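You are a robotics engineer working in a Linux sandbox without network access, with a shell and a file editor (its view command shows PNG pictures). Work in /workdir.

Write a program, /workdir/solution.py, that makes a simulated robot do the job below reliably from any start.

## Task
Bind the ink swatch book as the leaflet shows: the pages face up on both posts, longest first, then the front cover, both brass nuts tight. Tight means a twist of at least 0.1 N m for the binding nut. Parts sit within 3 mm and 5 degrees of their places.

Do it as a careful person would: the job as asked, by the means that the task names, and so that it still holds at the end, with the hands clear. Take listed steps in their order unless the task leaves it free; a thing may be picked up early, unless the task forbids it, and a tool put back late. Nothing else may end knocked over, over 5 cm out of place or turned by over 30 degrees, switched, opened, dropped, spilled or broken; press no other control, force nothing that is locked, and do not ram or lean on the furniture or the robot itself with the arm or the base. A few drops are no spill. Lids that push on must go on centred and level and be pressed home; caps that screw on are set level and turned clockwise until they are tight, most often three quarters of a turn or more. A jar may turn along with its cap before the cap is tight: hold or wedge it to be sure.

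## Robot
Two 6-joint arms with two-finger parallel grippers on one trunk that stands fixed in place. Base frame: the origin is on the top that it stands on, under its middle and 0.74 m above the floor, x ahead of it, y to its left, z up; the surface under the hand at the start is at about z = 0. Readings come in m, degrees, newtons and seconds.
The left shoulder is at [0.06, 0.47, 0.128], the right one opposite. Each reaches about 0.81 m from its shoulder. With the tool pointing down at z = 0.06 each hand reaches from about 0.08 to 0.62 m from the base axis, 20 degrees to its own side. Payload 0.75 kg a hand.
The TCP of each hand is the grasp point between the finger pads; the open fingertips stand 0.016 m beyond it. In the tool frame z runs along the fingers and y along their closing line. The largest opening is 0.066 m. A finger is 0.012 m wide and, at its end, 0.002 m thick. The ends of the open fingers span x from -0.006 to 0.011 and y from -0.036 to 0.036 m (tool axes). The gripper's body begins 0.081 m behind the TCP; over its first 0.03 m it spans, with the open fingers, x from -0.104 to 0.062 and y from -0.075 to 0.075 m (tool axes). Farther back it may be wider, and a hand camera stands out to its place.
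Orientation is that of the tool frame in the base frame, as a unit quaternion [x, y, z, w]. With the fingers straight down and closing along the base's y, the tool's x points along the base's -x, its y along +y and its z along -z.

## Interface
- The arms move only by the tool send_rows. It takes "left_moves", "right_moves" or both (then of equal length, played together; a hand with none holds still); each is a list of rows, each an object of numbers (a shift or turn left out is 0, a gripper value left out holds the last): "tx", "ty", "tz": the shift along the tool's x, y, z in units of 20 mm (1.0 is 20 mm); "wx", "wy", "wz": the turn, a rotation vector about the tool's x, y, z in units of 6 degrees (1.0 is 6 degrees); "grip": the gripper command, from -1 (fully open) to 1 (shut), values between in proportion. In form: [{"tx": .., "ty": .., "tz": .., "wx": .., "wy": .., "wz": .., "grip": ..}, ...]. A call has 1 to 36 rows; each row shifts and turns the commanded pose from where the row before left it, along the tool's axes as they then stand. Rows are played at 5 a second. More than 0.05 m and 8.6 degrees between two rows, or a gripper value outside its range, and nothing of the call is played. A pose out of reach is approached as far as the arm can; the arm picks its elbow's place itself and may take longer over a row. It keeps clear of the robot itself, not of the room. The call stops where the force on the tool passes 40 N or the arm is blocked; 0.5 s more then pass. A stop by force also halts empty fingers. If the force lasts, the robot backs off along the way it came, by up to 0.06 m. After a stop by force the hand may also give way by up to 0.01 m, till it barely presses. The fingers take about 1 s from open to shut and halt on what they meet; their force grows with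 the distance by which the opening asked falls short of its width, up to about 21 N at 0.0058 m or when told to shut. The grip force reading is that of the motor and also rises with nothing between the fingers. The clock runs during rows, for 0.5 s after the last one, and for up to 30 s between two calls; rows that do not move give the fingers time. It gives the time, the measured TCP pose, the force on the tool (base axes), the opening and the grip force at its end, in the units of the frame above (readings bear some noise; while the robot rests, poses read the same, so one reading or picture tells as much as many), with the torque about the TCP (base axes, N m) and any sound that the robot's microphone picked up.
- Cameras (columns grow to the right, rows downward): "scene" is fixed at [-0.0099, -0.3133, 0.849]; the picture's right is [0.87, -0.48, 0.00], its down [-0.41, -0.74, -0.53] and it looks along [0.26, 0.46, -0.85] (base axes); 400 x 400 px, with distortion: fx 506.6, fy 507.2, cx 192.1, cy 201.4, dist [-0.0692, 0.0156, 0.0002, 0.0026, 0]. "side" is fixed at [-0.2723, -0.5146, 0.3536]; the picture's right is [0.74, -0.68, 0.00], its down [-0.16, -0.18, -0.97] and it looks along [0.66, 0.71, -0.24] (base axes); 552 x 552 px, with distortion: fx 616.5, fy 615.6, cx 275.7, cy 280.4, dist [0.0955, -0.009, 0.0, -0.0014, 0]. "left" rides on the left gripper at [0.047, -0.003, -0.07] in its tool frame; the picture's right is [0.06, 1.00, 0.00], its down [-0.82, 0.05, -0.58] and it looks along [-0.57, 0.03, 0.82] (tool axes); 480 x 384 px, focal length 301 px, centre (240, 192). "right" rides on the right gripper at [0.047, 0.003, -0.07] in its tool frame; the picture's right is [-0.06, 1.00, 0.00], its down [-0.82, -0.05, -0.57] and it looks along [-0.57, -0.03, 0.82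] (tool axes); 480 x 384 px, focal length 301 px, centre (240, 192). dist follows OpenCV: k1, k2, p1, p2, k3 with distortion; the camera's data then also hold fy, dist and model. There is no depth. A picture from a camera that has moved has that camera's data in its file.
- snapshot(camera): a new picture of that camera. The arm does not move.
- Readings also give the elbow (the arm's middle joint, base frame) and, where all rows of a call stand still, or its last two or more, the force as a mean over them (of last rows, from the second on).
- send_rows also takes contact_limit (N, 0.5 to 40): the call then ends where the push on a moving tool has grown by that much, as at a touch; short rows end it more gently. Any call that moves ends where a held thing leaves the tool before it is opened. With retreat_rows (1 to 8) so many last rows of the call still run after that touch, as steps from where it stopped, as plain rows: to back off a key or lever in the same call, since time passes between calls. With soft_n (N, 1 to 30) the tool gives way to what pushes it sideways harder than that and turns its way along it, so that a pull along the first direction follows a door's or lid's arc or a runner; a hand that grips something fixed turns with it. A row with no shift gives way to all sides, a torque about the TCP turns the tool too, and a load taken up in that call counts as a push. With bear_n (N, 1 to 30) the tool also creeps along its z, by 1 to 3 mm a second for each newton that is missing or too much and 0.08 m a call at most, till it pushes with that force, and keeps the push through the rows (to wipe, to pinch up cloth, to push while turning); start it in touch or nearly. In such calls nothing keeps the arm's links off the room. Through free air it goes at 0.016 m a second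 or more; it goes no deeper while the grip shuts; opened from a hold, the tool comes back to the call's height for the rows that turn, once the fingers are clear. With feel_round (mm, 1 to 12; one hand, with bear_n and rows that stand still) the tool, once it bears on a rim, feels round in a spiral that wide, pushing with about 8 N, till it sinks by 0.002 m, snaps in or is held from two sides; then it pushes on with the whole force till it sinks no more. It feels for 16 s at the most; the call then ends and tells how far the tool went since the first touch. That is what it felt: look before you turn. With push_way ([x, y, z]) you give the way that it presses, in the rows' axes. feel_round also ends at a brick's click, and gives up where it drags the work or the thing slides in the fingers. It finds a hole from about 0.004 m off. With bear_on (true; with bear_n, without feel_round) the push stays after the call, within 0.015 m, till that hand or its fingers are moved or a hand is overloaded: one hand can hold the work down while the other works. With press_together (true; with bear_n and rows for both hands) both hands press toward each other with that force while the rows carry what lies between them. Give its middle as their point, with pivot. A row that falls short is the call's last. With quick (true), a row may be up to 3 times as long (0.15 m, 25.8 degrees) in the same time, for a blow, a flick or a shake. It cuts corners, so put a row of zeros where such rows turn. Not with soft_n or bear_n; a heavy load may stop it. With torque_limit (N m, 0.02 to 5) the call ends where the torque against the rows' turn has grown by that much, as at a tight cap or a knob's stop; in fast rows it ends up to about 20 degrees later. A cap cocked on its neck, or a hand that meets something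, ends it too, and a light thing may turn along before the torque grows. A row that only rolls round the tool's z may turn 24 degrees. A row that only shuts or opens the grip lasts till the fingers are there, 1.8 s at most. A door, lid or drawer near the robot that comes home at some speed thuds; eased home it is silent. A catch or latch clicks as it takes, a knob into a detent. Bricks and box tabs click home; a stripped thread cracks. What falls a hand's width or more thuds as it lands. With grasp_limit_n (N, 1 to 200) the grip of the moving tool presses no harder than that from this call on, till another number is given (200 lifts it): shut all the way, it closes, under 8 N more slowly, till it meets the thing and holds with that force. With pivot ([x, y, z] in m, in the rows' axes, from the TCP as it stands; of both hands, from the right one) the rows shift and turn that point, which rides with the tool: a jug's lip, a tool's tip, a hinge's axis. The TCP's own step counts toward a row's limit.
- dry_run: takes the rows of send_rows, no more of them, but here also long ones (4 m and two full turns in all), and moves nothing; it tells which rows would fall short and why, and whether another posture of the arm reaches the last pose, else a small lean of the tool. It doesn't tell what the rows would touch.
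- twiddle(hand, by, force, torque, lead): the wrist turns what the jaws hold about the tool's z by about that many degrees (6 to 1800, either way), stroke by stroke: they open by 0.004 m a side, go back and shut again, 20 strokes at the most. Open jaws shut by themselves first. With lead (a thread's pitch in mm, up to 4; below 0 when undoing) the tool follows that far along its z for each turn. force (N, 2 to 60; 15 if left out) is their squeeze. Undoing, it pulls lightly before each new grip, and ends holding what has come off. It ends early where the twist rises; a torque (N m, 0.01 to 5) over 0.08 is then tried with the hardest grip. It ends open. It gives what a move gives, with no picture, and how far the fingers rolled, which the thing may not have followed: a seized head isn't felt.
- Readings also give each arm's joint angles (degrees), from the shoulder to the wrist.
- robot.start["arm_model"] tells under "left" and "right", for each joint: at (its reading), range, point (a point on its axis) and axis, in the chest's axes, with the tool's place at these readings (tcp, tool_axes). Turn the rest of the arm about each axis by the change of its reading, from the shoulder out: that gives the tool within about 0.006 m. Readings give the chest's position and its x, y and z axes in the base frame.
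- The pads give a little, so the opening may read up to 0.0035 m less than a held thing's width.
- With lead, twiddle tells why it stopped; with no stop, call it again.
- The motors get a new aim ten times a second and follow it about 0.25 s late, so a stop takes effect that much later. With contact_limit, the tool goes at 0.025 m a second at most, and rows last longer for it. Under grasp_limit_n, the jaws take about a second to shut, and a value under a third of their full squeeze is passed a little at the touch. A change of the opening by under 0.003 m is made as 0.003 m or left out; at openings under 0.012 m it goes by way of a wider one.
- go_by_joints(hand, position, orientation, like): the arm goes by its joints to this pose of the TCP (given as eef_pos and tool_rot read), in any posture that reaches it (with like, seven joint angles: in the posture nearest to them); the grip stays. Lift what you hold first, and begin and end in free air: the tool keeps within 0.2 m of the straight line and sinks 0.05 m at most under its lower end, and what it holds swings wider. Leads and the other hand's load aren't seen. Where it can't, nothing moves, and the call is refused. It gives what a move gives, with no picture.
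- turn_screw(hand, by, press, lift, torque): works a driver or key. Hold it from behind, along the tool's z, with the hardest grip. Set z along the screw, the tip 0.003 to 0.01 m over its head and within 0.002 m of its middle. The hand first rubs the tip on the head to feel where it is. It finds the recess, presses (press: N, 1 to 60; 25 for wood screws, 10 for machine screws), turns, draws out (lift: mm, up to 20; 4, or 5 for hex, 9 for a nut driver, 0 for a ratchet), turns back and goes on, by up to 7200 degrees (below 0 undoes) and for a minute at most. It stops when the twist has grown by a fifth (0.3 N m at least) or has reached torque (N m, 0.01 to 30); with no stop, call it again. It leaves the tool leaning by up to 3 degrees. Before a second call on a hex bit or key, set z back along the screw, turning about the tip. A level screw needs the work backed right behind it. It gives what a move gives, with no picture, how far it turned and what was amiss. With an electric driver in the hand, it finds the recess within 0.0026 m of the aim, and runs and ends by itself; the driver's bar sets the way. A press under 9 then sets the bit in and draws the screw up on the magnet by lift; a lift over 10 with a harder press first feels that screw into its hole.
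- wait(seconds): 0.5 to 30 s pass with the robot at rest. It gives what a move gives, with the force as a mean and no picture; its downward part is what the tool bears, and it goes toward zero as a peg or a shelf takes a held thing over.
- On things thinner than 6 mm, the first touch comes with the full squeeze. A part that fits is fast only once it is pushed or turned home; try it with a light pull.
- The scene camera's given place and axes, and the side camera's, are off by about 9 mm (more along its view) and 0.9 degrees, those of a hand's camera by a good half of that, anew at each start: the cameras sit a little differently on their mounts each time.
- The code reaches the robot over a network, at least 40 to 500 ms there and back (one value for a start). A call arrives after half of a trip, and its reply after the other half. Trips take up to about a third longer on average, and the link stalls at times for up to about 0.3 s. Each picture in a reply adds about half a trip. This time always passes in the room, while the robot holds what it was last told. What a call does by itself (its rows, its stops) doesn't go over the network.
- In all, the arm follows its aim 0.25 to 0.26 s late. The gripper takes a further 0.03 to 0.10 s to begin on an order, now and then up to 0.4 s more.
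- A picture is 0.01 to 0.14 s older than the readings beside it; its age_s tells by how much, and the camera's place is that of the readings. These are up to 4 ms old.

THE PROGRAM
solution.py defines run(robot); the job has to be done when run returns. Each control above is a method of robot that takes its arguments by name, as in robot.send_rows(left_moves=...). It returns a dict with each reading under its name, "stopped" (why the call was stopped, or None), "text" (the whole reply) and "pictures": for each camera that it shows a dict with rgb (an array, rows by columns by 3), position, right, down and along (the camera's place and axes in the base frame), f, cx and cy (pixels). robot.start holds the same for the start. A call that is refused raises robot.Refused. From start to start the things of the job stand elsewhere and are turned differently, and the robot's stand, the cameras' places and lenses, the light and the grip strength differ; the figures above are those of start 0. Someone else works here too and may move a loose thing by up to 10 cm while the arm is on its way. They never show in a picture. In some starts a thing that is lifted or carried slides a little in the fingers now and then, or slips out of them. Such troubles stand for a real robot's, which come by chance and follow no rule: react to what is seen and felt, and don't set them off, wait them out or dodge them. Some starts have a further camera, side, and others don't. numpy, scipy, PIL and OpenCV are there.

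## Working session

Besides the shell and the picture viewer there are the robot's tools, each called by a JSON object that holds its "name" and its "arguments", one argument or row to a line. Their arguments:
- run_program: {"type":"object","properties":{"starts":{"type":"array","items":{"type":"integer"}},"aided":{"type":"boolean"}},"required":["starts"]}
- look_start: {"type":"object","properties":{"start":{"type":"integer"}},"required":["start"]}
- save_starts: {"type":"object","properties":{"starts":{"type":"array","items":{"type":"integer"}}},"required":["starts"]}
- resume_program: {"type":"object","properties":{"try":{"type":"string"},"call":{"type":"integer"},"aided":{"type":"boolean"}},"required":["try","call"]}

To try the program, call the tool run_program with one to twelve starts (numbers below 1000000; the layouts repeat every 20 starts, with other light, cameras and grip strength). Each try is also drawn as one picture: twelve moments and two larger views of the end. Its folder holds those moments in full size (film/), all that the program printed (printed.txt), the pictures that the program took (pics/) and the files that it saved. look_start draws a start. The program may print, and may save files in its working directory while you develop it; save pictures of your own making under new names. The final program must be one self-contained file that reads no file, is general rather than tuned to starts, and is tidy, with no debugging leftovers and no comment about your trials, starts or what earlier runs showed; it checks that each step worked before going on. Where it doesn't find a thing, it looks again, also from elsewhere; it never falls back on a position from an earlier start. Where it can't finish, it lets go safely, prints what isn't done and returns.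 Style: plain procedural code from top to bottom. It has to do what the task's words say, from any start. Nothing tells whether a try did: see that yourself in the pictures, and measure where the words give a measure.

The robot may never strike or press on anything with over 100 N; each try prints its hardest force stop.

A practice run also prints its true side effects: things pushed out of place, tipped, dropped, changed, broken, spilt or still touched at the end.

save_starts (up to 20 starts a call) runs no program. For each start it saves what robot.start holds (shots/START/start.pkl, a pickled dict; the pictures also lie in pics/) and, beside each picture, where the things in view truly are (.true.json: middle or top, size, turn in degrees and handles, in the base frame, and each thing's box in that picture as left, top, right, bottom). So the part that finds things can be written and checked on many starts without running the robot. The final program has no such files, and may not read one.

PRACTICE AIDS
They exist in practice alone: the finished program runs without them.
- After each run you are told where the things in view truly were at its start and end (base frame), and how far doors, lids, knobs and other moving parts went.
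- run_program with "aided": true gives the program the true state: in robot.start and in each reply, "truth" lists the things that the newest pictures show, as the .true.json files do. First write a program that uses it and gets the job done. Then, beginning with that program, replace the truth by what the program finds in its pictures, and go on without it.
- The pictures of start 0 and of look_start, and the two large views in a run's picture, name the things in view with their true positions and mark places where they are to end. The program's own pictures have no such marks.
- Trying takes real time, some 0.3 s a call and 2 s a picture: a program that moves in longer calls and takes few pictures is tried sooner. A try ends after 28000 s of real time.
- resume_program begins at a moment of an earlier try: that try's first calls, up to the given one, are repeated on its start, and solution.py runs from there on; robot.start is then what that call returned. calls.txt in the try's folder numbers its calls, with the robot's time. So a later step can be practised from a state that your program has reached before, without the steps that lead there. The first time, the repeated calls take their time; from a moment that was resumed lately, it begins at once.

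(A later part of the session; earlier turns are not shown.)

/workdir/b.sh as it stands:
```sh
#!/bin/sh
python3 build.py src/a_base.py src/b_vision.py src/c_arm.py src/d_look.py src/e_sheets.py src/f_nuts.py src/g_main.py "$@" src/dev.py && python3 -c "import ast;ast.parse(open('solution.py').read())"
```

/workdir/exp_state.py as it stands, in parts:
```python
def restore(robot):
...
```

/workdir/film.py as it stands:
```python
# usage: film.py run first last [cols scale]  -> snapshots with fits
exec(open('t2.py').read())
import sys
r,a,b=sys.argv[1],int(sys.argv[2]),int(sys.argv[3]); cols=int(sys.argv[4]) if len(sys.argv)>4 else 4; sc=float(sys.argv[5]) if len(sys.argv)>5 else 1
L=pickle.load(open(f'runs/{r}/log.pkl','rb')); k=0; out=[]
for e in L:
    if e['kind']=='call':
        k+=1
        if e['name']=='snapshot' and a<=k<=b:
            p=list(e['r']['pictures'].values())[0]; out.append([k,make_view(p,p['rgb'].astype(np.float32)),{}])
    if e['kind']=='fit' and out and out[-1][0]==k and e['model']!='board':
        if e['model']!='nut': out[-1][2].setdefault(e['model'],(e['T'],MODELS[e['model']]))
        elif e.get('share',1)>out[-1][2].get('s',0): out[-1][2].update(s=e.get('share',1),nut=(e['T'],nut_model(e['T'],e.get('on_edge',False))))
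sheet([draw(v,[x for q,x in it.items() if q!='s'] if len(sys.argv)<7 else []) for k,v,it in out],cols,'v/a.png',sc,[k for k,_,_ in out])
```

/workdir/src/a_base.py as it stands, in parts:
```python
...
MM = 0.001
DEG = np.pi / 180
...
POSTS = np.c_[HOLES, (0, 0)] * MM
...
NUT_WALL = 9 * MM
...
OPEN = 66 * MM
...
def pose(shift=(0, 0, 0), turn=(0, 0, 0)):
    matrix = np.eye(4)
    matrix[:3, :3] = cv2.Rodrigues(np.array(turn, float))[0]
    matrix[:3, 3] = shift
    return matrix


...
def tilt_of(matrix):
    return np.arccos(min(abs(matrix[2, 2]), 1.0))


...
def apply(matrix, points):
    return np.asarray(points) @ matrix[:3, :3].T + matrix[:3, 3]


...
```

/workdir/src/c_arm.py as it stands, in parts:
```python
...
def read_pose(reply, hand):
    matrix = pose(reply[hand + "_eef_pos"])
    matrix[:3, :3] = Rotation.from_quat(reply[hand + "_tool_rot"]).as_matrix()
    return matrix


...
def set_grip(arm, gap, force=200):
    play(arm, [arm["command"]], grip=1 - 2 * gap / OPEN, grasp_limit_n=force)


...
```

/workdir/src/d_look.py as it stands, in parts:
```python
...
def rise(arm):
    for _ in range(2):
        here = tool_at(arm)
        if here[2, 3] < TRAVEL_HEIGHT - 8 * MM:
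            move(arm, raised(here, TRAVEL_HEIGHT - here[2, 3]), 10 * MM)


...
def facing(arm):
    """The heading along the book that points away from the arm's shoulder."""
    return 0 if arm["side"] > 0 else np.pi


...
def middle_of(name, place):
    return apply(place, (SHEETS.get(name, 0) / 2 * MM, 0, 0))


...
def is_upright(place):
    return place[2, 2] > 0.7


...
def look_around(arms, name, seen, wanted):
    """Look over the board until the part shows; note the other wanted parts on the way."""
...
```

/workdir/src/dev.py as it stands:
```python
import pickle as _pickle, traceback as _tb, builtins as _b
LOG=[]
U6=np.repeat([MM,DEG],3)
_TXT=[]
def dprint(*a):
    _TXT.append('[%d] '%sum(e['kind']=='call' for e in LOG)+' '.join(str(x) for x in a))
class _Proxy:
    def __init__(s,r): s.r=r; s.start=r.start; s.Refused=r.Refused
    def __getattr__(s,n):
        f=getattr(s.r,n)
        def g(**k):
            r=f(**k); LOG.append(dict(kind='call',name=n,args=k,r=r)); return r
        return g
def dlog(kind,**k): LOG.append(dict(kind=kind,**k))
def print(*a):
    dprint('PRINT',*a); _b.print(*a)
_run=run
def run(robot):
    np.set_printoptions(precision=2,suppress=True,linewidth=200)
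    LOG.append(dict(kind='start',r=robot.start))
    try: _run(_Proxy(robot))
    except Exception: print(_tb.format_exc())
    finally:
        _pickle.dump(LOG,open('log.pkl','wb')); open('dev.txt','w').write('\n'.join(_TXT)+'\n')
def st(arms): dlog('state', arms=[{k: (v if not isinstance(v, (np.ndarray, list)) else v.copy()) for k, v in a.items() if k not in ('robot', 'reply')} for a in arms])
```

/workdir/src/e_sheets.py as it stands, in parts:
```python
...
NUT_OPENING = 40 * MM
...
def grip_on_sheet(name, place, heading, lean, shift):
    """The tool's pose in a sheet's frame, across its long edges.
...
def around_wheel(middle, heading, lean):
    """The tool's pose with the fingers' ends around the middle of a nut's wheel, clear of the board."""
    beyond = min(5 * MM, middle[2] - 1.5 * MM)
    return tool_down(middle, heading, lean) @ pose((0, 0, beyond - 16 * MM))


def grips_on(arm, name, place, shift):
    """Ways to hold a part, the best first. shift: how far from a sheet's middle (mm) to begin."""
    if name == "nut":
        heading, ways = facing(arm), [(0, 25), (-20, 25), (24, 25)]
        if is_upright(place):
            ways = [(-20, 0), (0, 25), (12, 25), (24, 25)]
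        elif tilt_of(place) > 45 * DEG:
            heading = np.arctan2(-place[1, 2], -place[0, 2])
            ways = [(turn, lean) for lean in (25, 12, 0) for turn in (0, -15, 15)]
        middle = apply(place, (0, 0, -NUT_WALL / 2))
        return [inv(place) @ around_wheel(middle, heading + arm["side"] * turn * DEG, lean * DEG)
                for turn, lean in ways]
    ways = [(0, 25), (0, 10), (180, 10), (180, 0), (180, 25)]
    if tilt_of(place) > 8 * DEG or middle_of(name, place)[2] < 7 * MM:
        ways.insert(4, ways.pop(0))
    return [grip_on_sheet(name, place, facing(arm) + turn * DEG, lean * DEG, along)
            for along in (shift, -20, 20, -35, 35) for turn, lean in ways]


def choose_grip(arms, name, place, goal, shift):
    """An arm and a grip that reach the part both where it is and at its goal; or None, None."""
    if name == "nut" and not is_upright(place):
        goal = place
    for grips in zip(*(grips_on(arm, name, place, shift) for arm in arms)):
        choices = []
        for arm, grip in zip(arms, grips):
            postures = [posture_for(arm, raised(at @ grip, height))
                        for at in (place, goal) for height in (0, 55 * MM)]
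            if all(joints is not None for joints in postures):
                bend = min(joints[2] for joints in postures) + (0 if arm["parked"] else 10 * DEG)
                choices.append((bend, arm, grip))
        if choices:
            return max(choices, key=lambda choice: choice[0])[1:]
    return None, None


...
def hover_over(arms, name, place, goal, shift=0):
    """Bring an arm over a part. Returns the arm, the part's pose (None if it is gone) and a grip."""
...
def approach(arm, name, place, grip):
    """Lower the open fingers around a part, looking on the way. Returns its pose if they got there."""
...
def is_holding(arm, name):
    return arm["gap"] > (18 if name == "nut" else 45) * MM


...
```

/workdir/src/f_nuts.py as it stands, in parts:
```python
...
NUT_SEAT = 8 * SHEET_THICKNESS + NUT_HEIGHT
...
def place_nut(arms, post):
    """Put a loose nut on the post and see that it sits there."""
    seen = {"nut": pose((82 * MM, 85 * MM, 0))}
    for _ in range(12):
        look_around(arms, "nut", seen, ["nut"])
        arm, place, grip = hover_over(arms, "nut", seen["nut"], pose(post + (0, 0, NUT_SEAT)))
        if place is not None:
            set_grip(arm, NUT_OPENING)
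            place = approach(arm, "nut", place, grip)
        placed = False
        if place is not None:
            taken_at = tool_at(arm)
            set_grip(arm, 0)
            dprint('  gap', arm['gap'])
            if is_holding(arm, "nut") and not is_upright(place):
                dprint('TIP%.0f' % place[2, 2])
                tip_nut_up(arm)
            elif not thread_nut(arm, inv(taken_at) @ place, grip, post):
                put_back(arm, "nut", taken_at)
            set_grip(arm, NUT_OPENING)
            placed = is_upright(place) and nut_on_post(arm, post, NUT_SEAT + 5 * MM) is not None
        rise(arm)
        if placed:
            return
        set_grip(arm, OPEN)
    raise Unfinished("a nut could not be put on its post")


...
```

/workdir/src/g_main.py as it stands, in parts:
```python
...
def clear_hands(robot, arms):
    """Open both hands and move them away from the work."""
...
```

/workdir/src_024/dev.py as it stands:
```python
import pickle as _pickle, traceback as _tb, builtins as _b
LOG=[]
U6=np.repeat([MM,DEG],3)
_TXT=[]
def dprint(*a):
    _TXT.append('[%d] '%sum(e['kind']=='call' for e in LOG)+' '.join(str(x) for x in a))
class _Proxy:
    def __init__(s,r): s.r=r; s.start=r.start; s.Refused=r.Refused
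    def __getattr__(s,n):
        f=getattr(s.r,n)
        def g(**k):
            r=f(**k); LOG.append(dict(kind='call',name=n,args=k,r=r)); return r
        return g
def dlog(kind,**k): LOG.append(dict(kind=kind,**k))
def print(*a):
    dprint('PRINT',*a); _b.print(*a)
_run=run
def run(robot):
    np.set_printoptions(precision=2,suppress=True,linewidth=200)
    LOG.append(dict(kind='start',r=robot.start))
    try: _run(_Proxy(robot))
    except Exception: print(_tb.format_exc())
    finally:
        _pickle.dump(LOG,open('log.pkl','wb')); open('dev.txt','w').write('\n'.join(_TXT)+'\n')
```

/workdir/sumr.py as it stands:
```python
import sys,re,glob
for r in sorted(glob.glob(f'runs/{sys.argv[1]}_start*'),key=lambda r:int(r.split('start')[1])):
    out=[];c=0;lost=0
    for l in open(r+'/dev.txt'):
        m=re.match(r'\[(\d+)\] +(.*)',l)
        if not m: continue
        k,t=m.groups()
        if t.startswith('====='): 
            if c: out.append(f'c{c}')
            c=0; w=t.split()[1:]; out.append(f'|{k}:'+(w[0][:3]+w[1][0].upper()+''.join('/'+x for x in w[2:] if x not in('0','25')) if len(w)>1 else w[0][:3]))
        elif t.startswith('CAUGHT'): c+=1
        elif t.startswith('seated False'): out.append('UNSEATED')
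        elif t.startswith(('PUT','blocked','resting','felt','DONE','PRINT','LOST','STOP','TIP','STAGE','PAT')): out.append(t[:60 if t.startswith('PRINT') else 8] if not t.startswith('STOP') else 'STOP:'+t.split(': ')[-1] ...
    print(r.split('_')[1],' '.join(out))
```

```bash
cd /workdir && python3 film.py 026_start0 20 104 5 0.62 raw; cat runs/026_start0/dev.txt | sed -n 18,75p | cut -c1-170
```

```text
[45] STAGE
[49]     see nut 0.9 [ 0.44 -0.36 -3.41  0.06  0.07  0.01]
[49]    lies [40.58 88.02  0.  ] [0.93 0.95 0.68] [ 0. -0.  1.]
[54]     see nut 1.0 [-0.07 -0.57  2.55 -0.06 -0.15 -0.01]
[57]     see nut 0.86 [ 0.08  0.13  0.49 -0.07  0.09  0.  ]
[58]   grasp miss [-0.66 -0.42 -1.74]
[59]   grasp miss [-0.8   0.87 -0.55]
[70] STAGE
[73]     see nut 0.93 [ 0.42  0.41 -1.6   0.02  0.06  0.  ]
[73]     see nut 0.92 [ 0.75 -0.13  0.38  0.01  0.1   0.  ]
[73]     see nut 0.4 [4.06 0.49 1.19 0.03 0.01 0.  ]
[73]     see nut 0.33 [-1.44 -0.13 -4.5   0.04 -0.01 -0.  ]
[73]    lies [126.67  84.64   0.  ] [0.9  0.81 0.66] [ 0. -0.  1.]
[73]    lies [26.69 80.04  0.  ] [0.97 0.89 0.55] [0. 0. 1.]
[73]    lies [-97.59 143.81   0.  ] [0. 0. 1.] [ 0.13 -0.99 -0.  ]
[73]    lies [-101.92   49.13    0.  ] [0.4  0.43 0.47] [0. 0. 1.]
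[73] FOUND nut [26.71 79.92 11.47] -1.2510131712189237e-06 0.09090437242555424
[76]     see nut 0.9 [ 2.14  0.22 -7.96 -0.05 -0.1  -0.01]
[76]    lies [26.6  80.53  0.  ] [0.86 0.86 0.6 ] [0. 0. 1.]
[81]     see nut 0.97 [-0.36  0.05  3.01  0.05 -0.01  0.01]
[84]     see nut 0.94 [ 0.32 -0.27 -0.02 -0.05 -0.01  0.  ]
[85]   grasp miss [-1.13 -1.61 -1.95]
[86]   grasp miss [-0.39  1.6   0.34]
[97] STAGE
[100]     see nut 0.9 [ 0.76  0.72 -2.6   0.03  0.07  0.01]
[100]     see nut 1.0 [-0.69 -0.48 -1.74 -0.01 -0.05 -0.  ]
[100]     see nut 0.5 [ 2.86  2.21 -1.55  0.06  0.04  0.  ]
[100]     see nut 0.52 [-2.75  0.39 -2.66  0.05  0.04  0.  ]
[100]    lies [126.61  85.08   0.  ] [0.93 0.83 0.69] [0. 0. 1.]
[100]    lies [44.9  95.64  0.  ] [1.   1.   0.57] [-0. -0.  1.]
[100]    lies [-109.75  135.55    0.  ] [0.  0.  0.6] [ 0.16 -0.99 -0.  ]
[100]    lies [-96.81 146.05   0.  ] [0. 0. 1.] [ 0.12 -0.99 -0.  ]
[100]    lies [-101.93   49.54    0.  ] [0.38 0.4  0.39] [0. 0. 1.]
[100] FOUND nut [45.03 95.59 10.24] -7.52347663791128e-07 0.09696021404236957
[100] ===== nut left 0 0
[103]     see nut 1.0 [ 0.42  0.11  2.49  0.02 -0.02  0.01]
[103]    lies [45.16 95.75  0.  ] [1.   0.76 0.54] [-0.  0.  1.]
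[106]     see nut 0.95 [-0.44  0.05 -1.05 -0.02 -0.24 -0.02]
[109]     see nut 0.9 [-0.23 -0.25 -0.46  0.01  0.   -0.05]
[110]   grasp miss [ 0.17  0.1  -0.23]
[111]   gap 0.0225
[113]     see nut 1.0 [ 0.27  0.06  0.07 -0.09 -0.03 -0.04]
[113]     grid 45 0.51 [-0.25 -0.01  0.47 -0.04 -0.14 -0.01]
[116]     see nut 1.0 [-0.01 -0.01  0.07  0.33 -0.25  0.43]
[116]     grid 55 0.62 [ 0.2   0.06 -0.61  0.16  0.   -0.01]
[116]   nut 0 [ 0.35 -0.95 15.91] [0.08 0.04 6.13] [0.5, 0.3, 1.7]
[118]     see nut 0.96 [-0.02 -0.01  0.01  0.03 -0.3  -0.22]
[118]     grid 53 0.61 [ 0.02 -0.05 -0.06 -0.05  0.11  0.06]
[118]   nut 0 [ 0.15 -1.16 10.95] [0.07 0.06 6.12] [0.1, 0.8, 1.4]
[120]     see nut 0.96 [ 0.08 -0.    0.07 -0.11  0.29  0.29]
[120]     grid 50 0.58 [-0.31 -0.42  0.29  0.08 -0.12 -0.12]
[120]   nut 0 [0.68 0.1  5.42] [0.15 0.03 6.05] [0.6, -1.4, 1.1]
[122]     see nut 1.0 [-0.11  0.02 -0.14 -0.16 -0.06 -0.25]
[122]     grid 50 0.6 [ 0.36  0.39 -0.18 -0.04  0.08  0.11]
[122]   nut 0 [-0.3  -0.42  2.28] [0.04 0.06 6.19] [0.3, -0.8, 1.7]
[124]     see nut 0.96 [ 0.1   0.01  0.14  0.06 -0.    0.16]
[124]     grid 46 0.58 [ 0.02  0.04 -0.05  0.05 -0.03 -0.06]
[124]   nut 0 [ 0.16 -0.05 -2.11] [0.13 0.01 6.05] [-0.6, 0.7, 2.2]
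```

View /workdir/v/a.png

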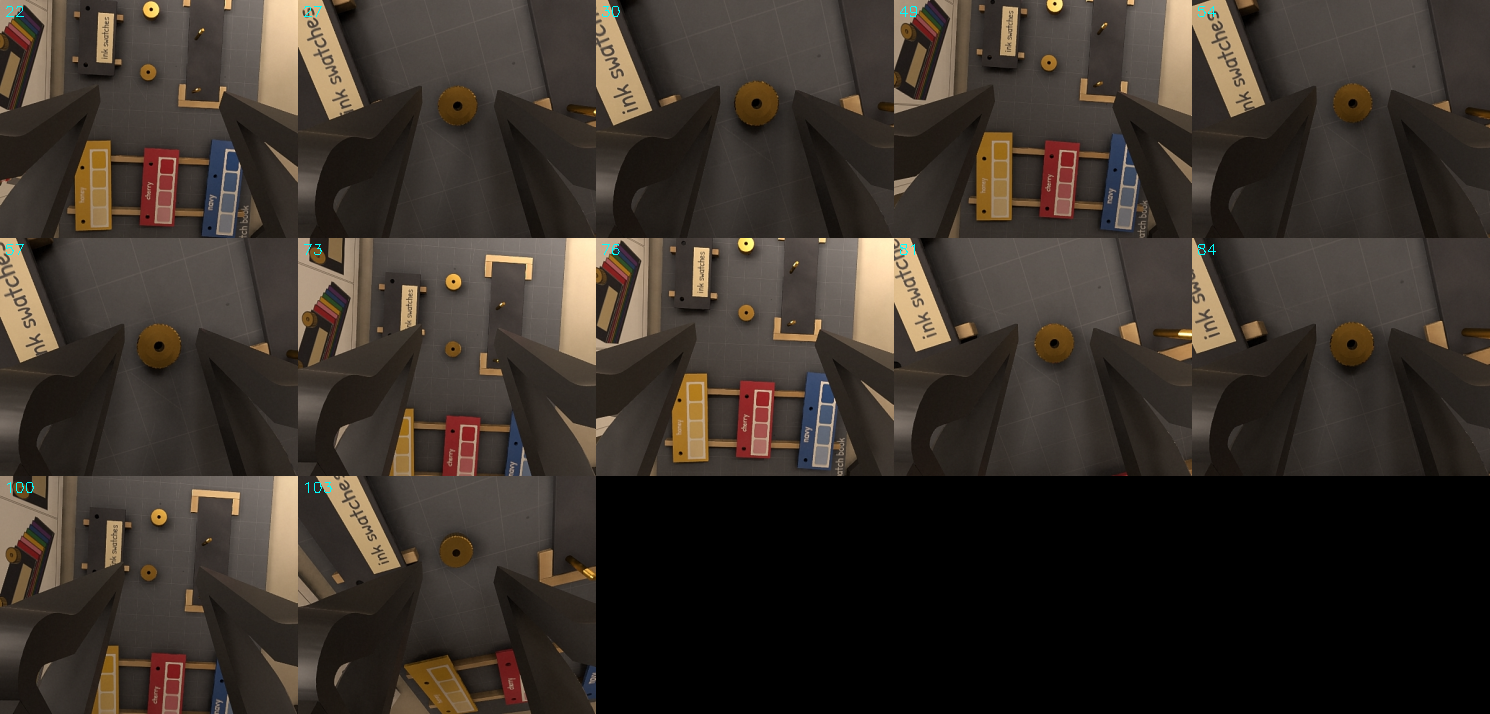

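```bash
cd /workdir && cat mkstate.py; cat exp_state.py | cut -c1-200 | head -20; grep -n "=====\|PRINT\|STOP\|gap\|PUT" runs/025_start17/dev.txt | tail -20; ls exp_*.py; tail -30 runs/025_start17/calls.txt | cut -c1-150
```

```text
import pickle,sys,base64,zlib
L=pickle.load(open(f'runs/{sys.argv[1]}/log.pkl','rb')); k=0; st=None
for e in L:
    if e['kind']=='call': k+=1
    if e['kind']=='state' and (len(sys.argv)<3 or k<=int(sys.argv[2])): st,at=e['arms'],k
open('exp_state.py','w').write(f'''

def restore(robot):
    import pickle, base64, zlib
    arms = pickle.loads(zlib.decompress(base64.b64decode({base64.b64encode(zlib.compress(pickle.dumps(st)))!r})))
    reply = robot.wait(seconds=0.5)
    for arm in arms:
        arm["robot"] = robot
        note_reply(arm, reply)
    return arms
''')
print('state at call',at)


def restore(robot):
    import pickle, base64, zlib
    arms = pickle.loads(zlib.decompress(base64.b64decode(b'eJzdV3k4FN7Xt5fUL0IlSYpUUlGE4ii0IYVEsm8jy9gpO8nSfC0ZkVJZkiVCIWSuNamsIVT2JSYGQ3beKfV93+f7LbxPf7zP894/5jxz75k7n8+595x7Ph50YbZbqL4PLfxOV/xOHB1Gz
    reply = robot.wait(seconds=0.5)
    for arm in arms:
        arm["robot"] = robot
        note_reply(arm, reply)
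    return arms
316:[110] ===== green right 0 25
335:[136]   gap 0.0512
373:[164] ===== yellow left 0 25
379:[175]   gap 0.0512
424:[207] ===== pink left 0 25
435:[218]   gap 0.0512
470:[244] ===== red left 0 25
480:[254]   gap 0.0512
506:[274] ===== cover left 0 25
512:[284]   gap 0.0512
538:[304] ===== cover left 0 25
544:[313]   gap 0.0512
563:[321] ===== nut left 0
569:[332]   gap 0.0224
570:[333] STOP stopped in row 7 (left hand): the held thing left the tool; the commanded pose is now the 
580:[337] ===== nut left 0
586:[348]   gap 0.0224
690:[434] ===== nut left 0
740:[449] ===== nut left 0
827:[478] PRINT Stopped: the nut was not found. Not done: second nut, last check of the nuts.
exp_cal.py
exp_ctl.py
exp_dry.py
exp_main.py
exp_nut.py
exp_nut2.py
exp_pick.py
exp_state.py
exp_step.py
exp_survey.py
exp_tip.py
450 602.8 s send_rows
451 606.1 s send_rows
452 607.2 s send_rows
453 607.4 s snapshot
454 608.6 s send_rows
455 611.4 s send_rows
456 611.5 s snapshot
457 614.8 s send_rows
458 615.0 s snapshot
459 620.3 s send_rows
460 620.5 s snapshot
461 625.2 s send_rows
462 625.4 s snapshot
463 628.7 s send_rows
464 628.9 s snapshot
465 633.0 s send_rows
466 633.2 s snapshot
467 636.3 s send_rows
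468 636.4 s snapshot
469 640.0 s send_rows
470 643.3 s send_rows
471 643.5 s snapshot
472 646.7 s send_rows
473 646.9 s snapshot
474 651.4 s send_rows
475 655.5 s send_rows
476 655.6 s snapshot
477 659.0 s send_rows
478 659.2 s snapshot
479 665.3 s send_rows
```

```bash
cd /workdir && python3 mkstate.py 025_start17 333 && cat > exp_res.py <<'EOF'


def run(robot):
    arms = restore(robot)
    arm = arms[0]
    arm["command"] = read_pose(arm["reply"], "left")
    set_grip(arm, NUT_OPENING); rise(arm); set_grip(arm, OPEN)
    for post in POSTS:
        place_nut(arms, post)
    clear_hands(robot, arms)
EOF
./b.sh exp_state.py exp_res.py; sed -n 331,335p runs/025_start17/calls.txt
```

```text
state at call 319
331 400.6 s send_rows
332 401.9 s send_rows
333 404.1 s send_rows
334 405.6 s send_rows
335 406.9 s send_rows
```

{"name": "resume_program", "arguments": {
  "try": "025_start17",
  "call": 333
}}

```text
start 17: the program ran to its end; ended at 716 s after 204 calls; force stops 0; side effects: none; picture: runs/027_start17/film.png
truly, at the start (base frame, m): purple swatch page middle [0.318, -0.085, 0.017], turned -88.0 degrees; blue swatch page middle [0.22, 0.345, 0.017], turned -93.0 degrees; green swatch page middle [0.416, -0.085, 0.017], turned -89.0 degrees; yellow swatch page middle [0.416, 0.345, 0.017], turned -87.0 degrees; pink swatch page middle [0.22, -0.085, 0.017], turned -92.0 degrees; red swatch page middle [0.318, 0.345, 0.017], turned -91.0 degrees; front cover middle [0.418, 0.13, 0.017], turned -90.0 degrees; binding nut middle [0.343, 0.175, 0.012], turned 90.0 degrees; binding nut middle [0.343, 0.085, 0.012], turned 90.0 degrees; grey project board middle [0.318, 0.13, 0.008], turned -90.0 degrees; back cover middle [0.258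, 0.13, 0.023], turned -90.0 degrees; swatch book leaflet middle [0.586, 0.13, 0.133], turned -90.0 degrees
truly, at the end (base frame, m): purple swatch page middle [0.256, 0.134, 0.011], turned -90.0 degrees; blue swatch page middle [0.257, 0.138, 0.014], turned -90.0 degrees; green swatch page middle [0.257, 0.143, 0.017], turned -90.0 degrees; yellow swatch page middle [0.256, 0.146, 0.02], turned -90.0 degrees; pink swatch page middle [0.257, 0.15, 0.023], turned -90.0 degrees; red swatch page middle [0.257, 0.154, 0.026], turned -90.0 degrees; front cover middle [0.256, 0.158, 0.029], turned -90.0 degrees; binding nut middle [0.272, 0.119, 0.042], turned 108.0 degrees; binding nut middle [0.271, 0.199, 0.041], turned 53.0 degrees; back cover middle [0.257, 0.13, 0.023], turned -90.0 degrees; grey project board middle [0.317, 0.13, 0.008], turned -90.0 degrees; swatch book leaflet middle [0.586, 0.13, 0.133], turned -90.0 degrees
```

```bash
cd /workdir && python3 sumr.py 027; grep -v "grid\|see nut" runs/027_start17/dev.txt | cut -c1-150; python3 film.py 027_start17 1 220 6 0.55 raw
```

```text
start17 |5:nutL |38:nutL TIP0 STOP:the_held_thing_left_th |63:nutL blocked  |77:nutL blocked  |91:nutL blocked  |104:nutL blocked  |117:nutL blocked  |132:nutL blocked  |146:nutL resting TIP-1 |174:nutL
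[5]    lies [126.99  85.52   0.  ] [0.93 0.79 0.7 ] [0. 0. 1.]
[5]    lies [131.58  -1.88   0.  ] [0.   0.   0.41] [-0.82  0.57  0.  ]
[5]    lies [117.12  -2.22   0.  ] [0.   0.   0.46] [-1.    0.04 -0.  ]
[5]    lies [29.4  71.57  0.  ] [0.39 0.39 0.9 ] [-0.5  -0.87 -0.  ]
[5] FOUND nut [128.32  85.43   8.58] -0.011070554731000671 0.06356219474690467
[5] ===== nut left 0 0
[8]    lies [127.25  84.88   0.  ] [1.   0.74 0.48] [-0.  0.  1.]
[15]   grasp miss [-1.45 -1.14 -1.58]
[16]   grasp miss [ 0.08  0.31 -1.76]
[17]   grasp miss [0.16 0.03 1.75]
[19]   gap 0.0221
[23]   nut 0 [ 0.93 -0.16 17.42] [-0.98  0.11 10.11] [2.6, -4.7, -1.7]
[25]   nut 0 [-0.7   0.01 13.82] [-0.93  0.12 10.06] [-1.0, -1.1, 0.9]
[27]   nut 0 [-0.58  0.19  9.31] [-0.98  0.1  10.06] [0.2, -0.8, 1.5]
[29]   nut 0 [0.31 0.8  4.53] [-0.78  0.06  9.74] [0.3, 0.1, 0.8]
[31]   nut 0 [-0.76  0.22 -0.65] [-1.11  0.06 10.19] [0.8, -0.1, 1.1]
[33]   nut 0 [-0.14  0.65 -3.6 ] [-1.12  0.03 10.2 ] [0.5, -0.2, 1.7]
[38]    lies [130.37  -1.03   0.  ] [0.   0.   0.34] [-1.   -0.06 -0.  ]
[38]    lies [115.88  -1.73   0.  ] [0.   0.   0.36] [0.99 0.15 0.  ]
[38]    lies [28.43 71.61  0.  ] [0.47 0.42 0.9 ] [-0.49 -0.87 -0.  ]
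[38] FOUND nut [25.5  67.31 13.  ] 50.97379676494182 89.79103809432232
[38] ===== nut left 0 25
[42]    lies [28.47 70.6   0.  ] [0.   0.44 0.93] [-0.5  -0.86  0.01]
[49]   grasp miss [-0.02 -0.77 -0.17]
[50]   gap 0.0224
[50] TIP0
[51] STOP stopped in row 6 (left hand): the held thing left the tool; the commanded pose is now the 
[63]    lies [21.61 54.4   0.  ] [0.98 0.98 0.57] [-0.  0.  1.]
[63]    lies [130.43  -1.63   0.  ] [0.   0.   0.43] [-0.8  0.6  0. ]
[63]    lies [115.94  -2.28   0.  ] [0.   0.   0.36] [-0.81  0.59  0.  ]
[63] FOUND nut [21.62 53.74  8.43] -0.0006029781650383508 0.09511961576519731
[63] ===== nut left 0 0
[66]    lies [23.89 53.44  0.  ] [0.74 0.93 0.5 ] [ 0.  0. -1.]
[73]   blocked 8 2.22771161873795
[77]    lies [21.9  54.69  0.  ] [1.   0.98 0.61] [0. 0. 1.]
[77]    lies [130.85  -0.73   0.  ] [0.   0.   0.41] [-0.81  0.59  0.  ]
[77]    lies [116.32  -1.77   0.  ] [0.   0.   0.37] [-0.99 -0.11 -0.  ]
[77] FOUND nut [21.84 54.29  9.45] 0.004568601927389545 0.0767258275980206
[77] ===== nut left 0 0
[80]    lies [24.26 53.33  0.  ] [0.74 0.95 0.42] [ 0.  0. -1.]
[87]   blocked 8 2.3564816221054716
[91]    lies [21.96 54.54  0.  ] [0.98 1.   0.57] [-0.  0.  1.]
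[91]    lies [130.93  -1.06   0.  ] [0.   0.   0.38] [-1.   -0.08 -0.  ]
[91]    lies [116.45  -2.23   0.  ] [0.   0.   0.35] [-1.   -0.07 -0.  ]
[91] FOUND nut [21.97 54.01  8.4 ] -0.0003685535090778653 0.047524174628281096
[91] ===== nut left 0 0
[94]    lies [22.64 53.71  0.  ] [0.62 0.9  0.5 ] [ 0. -0. -1.]
[100]   blocked 8 1.947963122776359
[104]    lies [21.92 54.61  0.  ] [0.9  0.98 0.61] [ 0. -0.  1.]
[104]    lies [130.91  -1.32   0.  ] [0.   0.   0.39] [-0.8  0.6  0. ]
[104]    lies [116.35  -2.08   0.  ] [0.31 0.31 0.36] [-0. -0.  1.]
[104] FOUND nut [21.81 54.47  9.56] -0.002692551808864186 0.07911873323358973
[104] ===== nut left 0 0
[107]    lies [22.62 53.24  0.  ] [0.62 0.9  0.45] [ 0.01  0.   -1.  ]
[113]   blocked 8 2.534277551812767
[117]    lies [21.91 54.47  0.  ] [1.   1.   0.55] [0. 0. 1.]
[117]    lies [130.83  -1.46   0.  ] [0.   0.   0.41] [-0.83  0.55  0.  ]
[117]    lies [116.39  -2.02   0.  ] [0.   0.   0.39] [-0.98 -0.2  -0.  ]
[117] FOUND nut [21.93 53.62  7.11] -0.006634947860294327 0.11924904064111908
[117] ===== nut left 0 0
[120]    lies [22.56 53.67  0.  ] [0.52 0.95 0.53] [ 0.  0. -1.]
[128]   blocked 3 4.115276286817907
[132]    lies [21.54 54.35  0.  ] [0.98 0.98 0.64] [0. 0. 1.]
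[132]    lies [130.49  -1.4    0.  ] [0.   0.   0.41] [-0.81  0.59  0.  ]
[132]    lies [115.95  -2.56   0.  ] [0.  0.  0.4] [-1.   -0.06 -0.  ]
[132] FOUND nut [21.52 53.71  8.03] -0.003116728197938294 0.12114272152206469
[132] ===== nut left 0 0
[135]    lies [23.98 53.05  0.  ] [0.64 0.88 0.47] [ 0.  0. -1.]
[142]   blocked 8 1.6766924738941085
[146]    lies [21.91 53.95  0.  ] [0.95 0.98 0.54] [0. 0. 1.]
[146]    lies [130.78  -1.87   0.  ] [0.31 0.   0.45] [-0.81  0.59  0.  ]
[146]    lies [116.28  -2.44   0.  ] [0.  0.  0.4] [-0.99 -0.16 -0.  ]
[146] FOUND nut [21.96 53.37  7.83] -0.0027854060469396052 0.00978778721398415
[146] ===== nut left 0 0
[149]    lies [23.79 52.89  0.  ] [0.62 1.   0.48] [ 0.  0. -1.]
[158]   grasp miss [1.33 5.75 4.41]
[158]   resting
[160]   gap 0.0224
[160] TIP-1
[174]    lies [-37.42  97.48   0.  ] [0.95 0.93 0.6 ] [ 0. -0.  1.]
[174]    lies [129.99  -1.9    0.  ] [0.   0.   0.48] [-0.8  0.6  0. ]
[174]    lies [115.5  -2.8   0. ] [0.   0.   0.38] [-0.99 -0.1  -0.  ]
[174] FOUND nut [-37.32  97.55  11.56] -0.00020494412056618248 0.04168635645104723
[174] ===== nut left 0 0
[177]    lies [-36.46  96.92   0.  ] [0.93 0.64 0.48] [-0.  0.  1.]
[184]   grasp miss [ 1.75 -0.78  0.26]
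[185]   gap 0.0224
[190]   nut 0 [-1.33  0.44 14.45] [-1.42  0.09  5.26] [-2.1, 2.0, 0.4]
[192]   nut 0 [ 0.7  -0.03 10.49] [-1.47  0.08  5.38] [0.4, -0.2, 1.9]
[194]   nut 0 [ 0.68 -0.14  6.33] [-1.48  0.08  5.36] [0.6, -0.8, 1.4]
[196]   nut 0 [ 0.29 -0.43  1.45] [-1.48  0.1   5.36] [0.5, -1.1, 1.2]
[198]   nut 0 [-0.09 -0.63 -2.69] [-1.45  0.1   5.29] [0.1, -0.9, 1.2]
[200]   nut 0 [-0.1  -0.68 -3.39] [-1.45  0.1   5.33] [-0.3, 0.3, 1.4]
```

View /workdir/v/a.png

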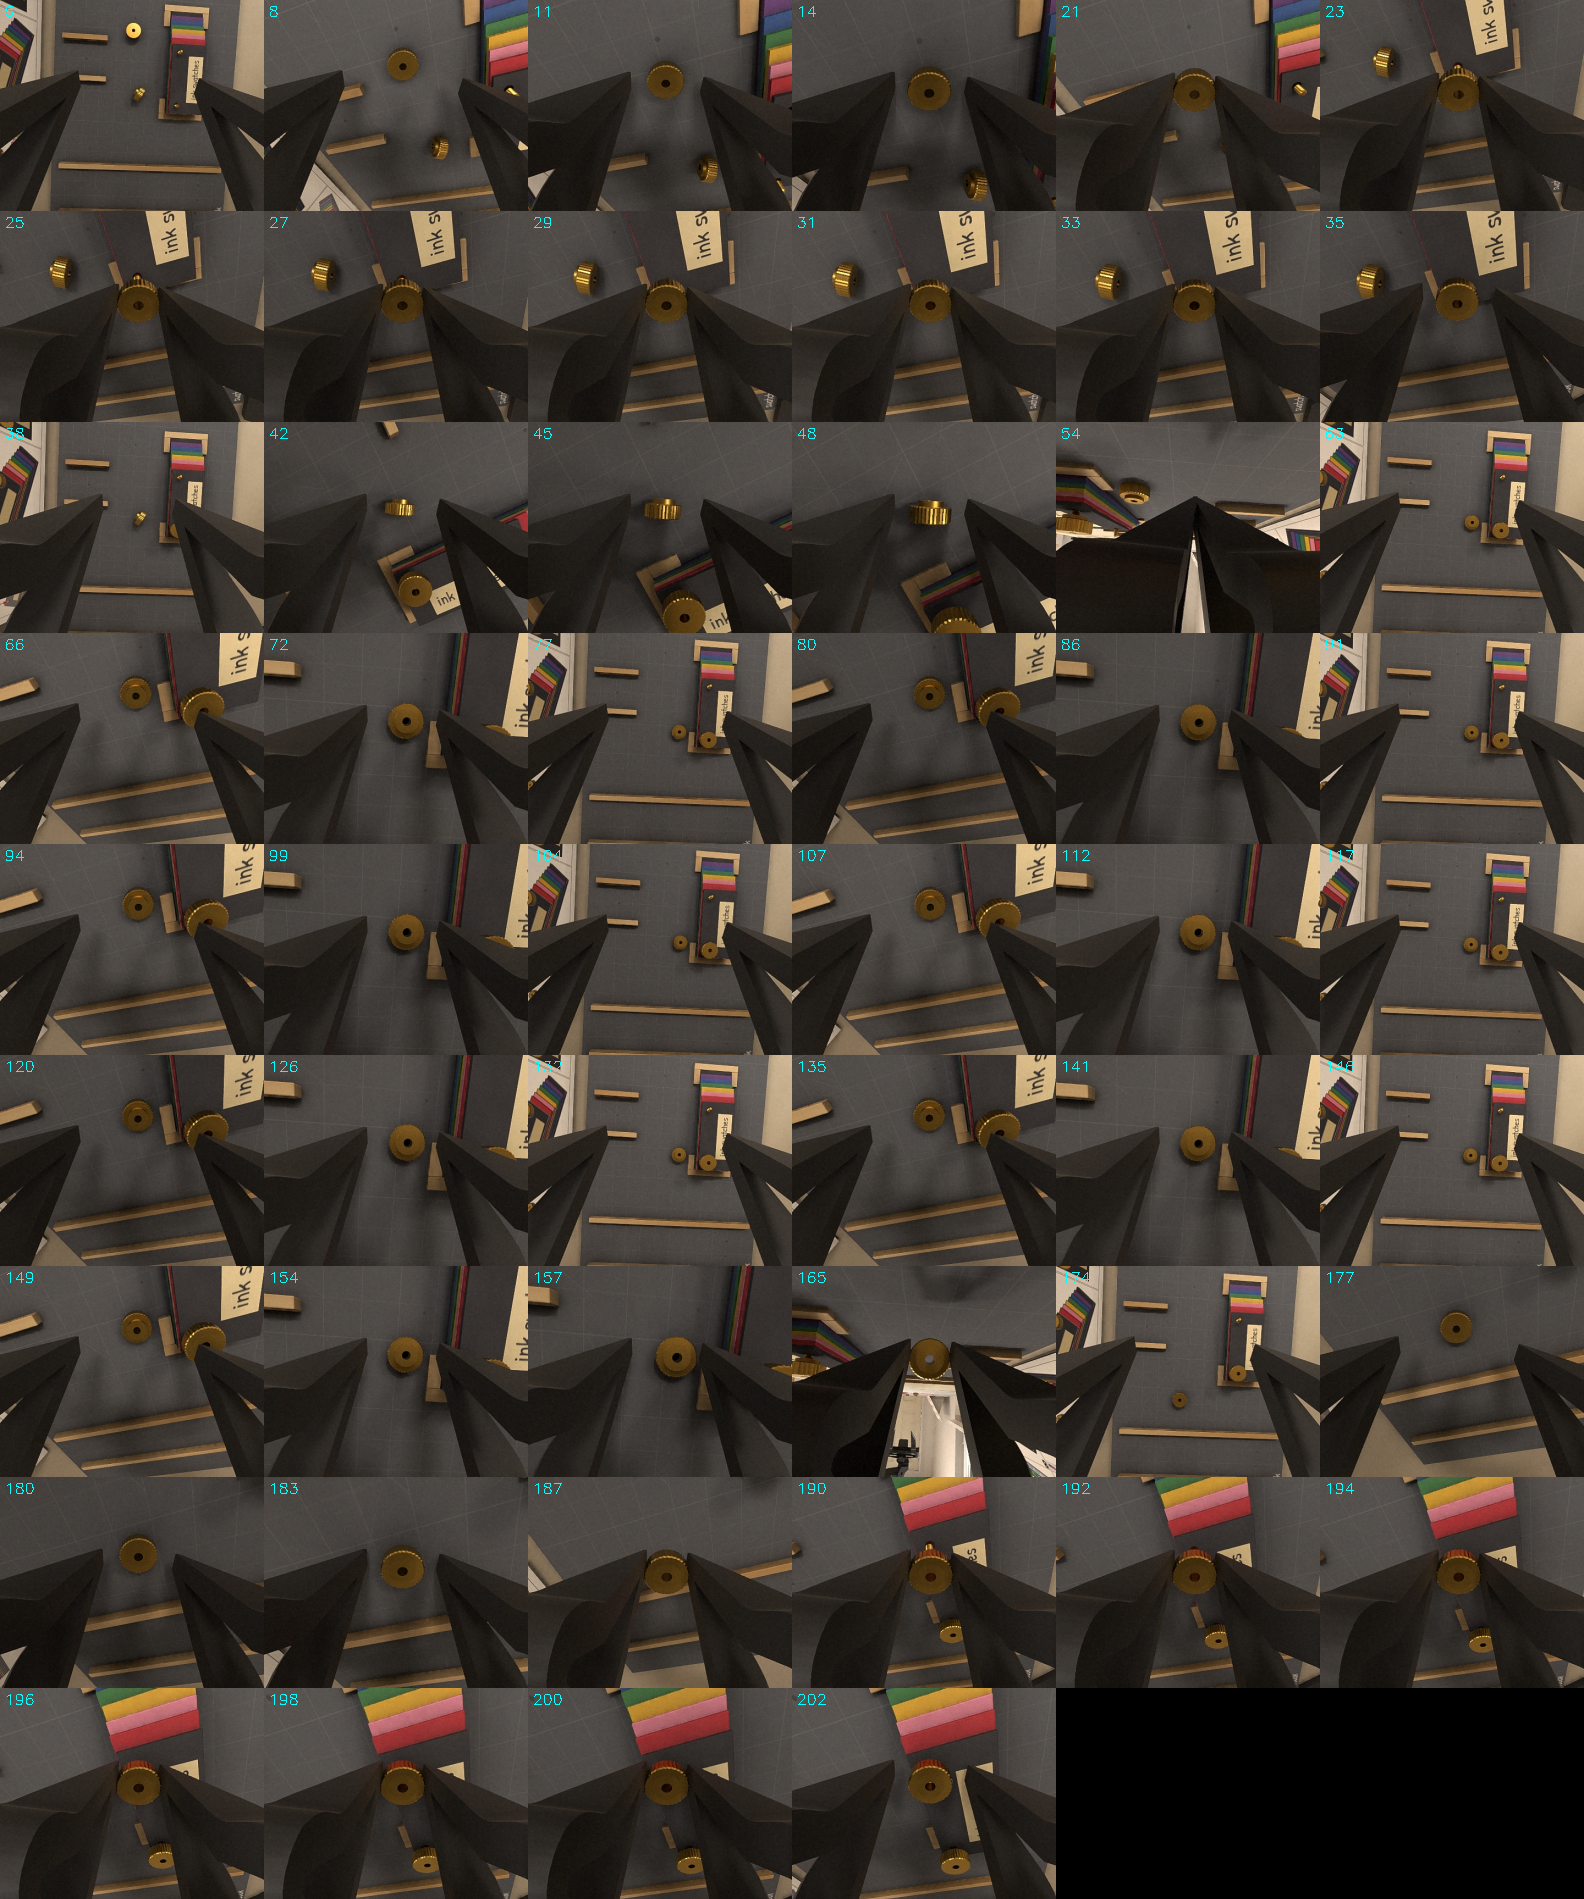

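```bash
cd /workdir && cp -r src src_026 && python3 - <<'EOF'
import re
p='src/e_sheets.py'; s=open(p).read()
old=s[s.index('def grips_on(arm'):s.index('def choose_grip')]
new='''def grips_on(arm, name, place, shift):
    """Ways to hold a part, the best first.

    shift: how far from the usual grip to begin, in mm along a sheet or degrees around a nut.
    """
    if name == "nut":
        heading, ways = facing(arm), [(0, 25), (-20, 25), (24, 25)]
        if is_upright(place):
            ways = [(-20, 0), (0, 25), (12, 25), (24, 25)]
        elif tilt_of(place) > 45 * DEG:
            heading = np.arctan2(-place[1, 2], -place[0, 2])
            ways = [(turn, lean) for lean in (25, 12, 0) for turn in (0, -15, 15)]
        middle = apply(place, (0, 0, -NUT_WALL / 2))
        return [inv(place) @ around_wheel(middle, heading + arm["side"] * (turn + around) * DEG, lean * DEG)
                for around in (-shift, shift, 0) for turn, lean in ways]
    ways = [(0, 25), (0, 10), (180, 10), (180, 0), (180, 25)]
    if tilt_of(place) > 8 * DEG or middle_of(name, place)[2] < 7 * MM:
        ways.insert(4, ways.pop(0))
    return [grip_on_sheet(name, place, facing(arm) + turn * DEG, lean * DEG, along)
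            for along in (shift, -20, 20, -35, 35) for turn, lean in ways]


'''
s=s.replace(old,new)
s=s.replace('(18 if name == "nut" else 45)','(8 if name == "nut" else 45)')
open(p,'w').write(s)
p='src/f_nuts.py'; s=open(p).read()
s=s.replace('''    for _ in range(12):
        look_around(arms, "nut", seen, ["nut"])
        arm, place, grip = hover_over(arms, "nut", seen["nut"], pose(post + (0, 0, NUT_SEAT)))
        if place is not None:
            set_grip(arm, NUT_OPENING)
            place = approach(arm, "nut", place, grip)
        placed = False
''','''    shifts = [0, 80, 40, 120]
    for _ in range(16):
        look_around(arms, "nut", seen, ["nut"])
        arm, place, grip = hover_over(arms, "nut", seen["nut"], pose(post + (0, 0, NUT_SEAT)), shifts[0])
        if place is not None:
            set_grip(arm, NUT_OPENING)
            place = approach(arm, "nut", place, grip)
            shifts = shifts[1:] + shifts[:1] if place is None else sorted(shifts, key=bool)
        placed = False
''')
open(p,'w').write(s)
EOF
./b.sh exp_state.py exp_res.py
```

```text
(no output)
```

{"name": "resume_program", "arguments": {
  "try": "025_start17",
  "call": 333
}}

```text
start 17: the program ran to its end; ended at 539 s after 93 calls; force stops 0; side effects: none; picture: runs/028_start17/film.png
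truly, at the start (base frame, m): purple swatch page middle [0.318, -0.085, 0.017], turned -88.0 degrees; blue swatch page middle [0.22, 0.345, 0.017], turned -93.0 degrees; green swatch page middle [0.416, -0.085, 0.017], turned -89.0 degrees; yellow swatch page middle [0.416, 0.345, 0.017], turned -87.0 degrees; pink swatch page middle [0.22, -0.085, 0.017], turned -92.0 degrees; red swatch page middle [0.318, 0.345, 0.017], turned -91.0 degrees; front cover middle [0.418, 0.13, 0.017], turned -90.0 degrees; binding nut middle [0.343, 0.175, 0.012], turned 90.0 degrees; binding nut middle [0.343, 0.085, 0.012], turned 90.0 degrees; grey project board middle [0.318, 0.13, 0.008], turned -90.0 degrees; back cover middle [0.258, 0.13, 0.023], turned -90.0 degrees; swatch book leaflet middle [0.586, 0.13, 0.133], turned -90.0 degrees
truly, at the end (base frame, m): purple swatch page middle [0.258, 0.133, 0.011], turned -90.0 degrees; blue swatch page middle [0.259, 0.138, 0.014], turned -90.0 degrees; green swatch page middle [0.259, 0.142, 0.017], turned -90.0 degrees; yellow swatch page middle [0.258, 0.146, 0.02], turned -90.0 degrees; pink swatch page middle [0.258, 0.15, 0.023], turned -90.0 degrees; red swatch page middle [0.259, 0.153, 0.026], turned -90.0 degrees; front cover middle [0.258, 0.158, 0.029], turned -90.0 degrees; binding nut middle [0.273, 0.118, 0.042], turned -156.0 degrees; binding nut middle [0.273, 0.198, 0.042], turned 87.0 degrees; back cover middle [0.258, 0.13, 0.023], turned -90.0 degrees; grey project board middle [0.318, 0.13, 0.008], turned -90.0 degrees; swatch book leaflet middle [0.586, 0.13, 0.133], turned -90.0 degrees
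```

```bash
cd /workdir && python3 sumr.py 028; grep -v "grid\|see nut" runs/028_start17/dev.txt | cut -c1-150 | sed -n 18,60p; ./b.sh
```

```text
start17 |5:nutL |36:nutL TIP0 |66:nutL
[36]    lies [26.9  72.87  0.  ] [0.47 0.42 0.9 ] [-0.51 -0.86 -0.01]
[36] FOUND nut [25.36 67.25 13.02] 52.127317840525905 89.61213802499006
[36] ===== nut left 0 25
[41]    lies [28.46 70.9   0.  ] [0.39 0.36 0.9 ] [-0.51 -0.86  0.  ]
[48]   grasp miss [1.01 0.36 1.67]
[49]   grasp miss [1.21 1.39 1.19]
[50]   grasp miss [-0.08 -0.39 -0.85]
[52]   gap 0.0227
[52] TIP0
[66]    lies [-23.7  103.41   0.  ] [0.9  0.9  0.55] [-0. -0.  1.]
[66]    lies [130.61  -1.09   0.  ] [0.   0.   0.34] [-0.8  0.6  0. ]
[66]    lies [116.17  -1.68   0.  ] [0.   0.   0.36] [-0.81  0.59  0.  ]
[66] FOUND nut [-23.78 103.39  10.52] -0.021968809936894214 0.040527999247221544
[66] ===== nut left 0 0
[69]    lies [-22.57 102.3    0.  ] [0.95 0.69 0.47] [-0. -0.  1.]
[76]   grasp miss [ 0.18 -1.05 -0.2 ]
[77]   gap 0.0221
[81]   nut 0 [-2.34  1.25 14.98] [-0.74  0.04  7.95] [-2.2, 4.8, -0.5]
[83]   nut 0 [-1.07  0.53 10.55] [-0.82  0.01  8.02] [-1.1, 3.7, -0.7]
[85]   nut 0 [0.46 0.33 5.98] [-0.77  0.05  7.96] [-0.2, 1.1, 0.4]
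[87]   nut 0 [-0.5  -0.48  1.58] [-0.78  0.02  7.93] [0.6, -0.4, 1.4]
[89]   nut 0 [ 0.16 -0.06 -3.4 ] [-0.83  0.01  8.01] [-0.4, -0.4, 0.7]
```

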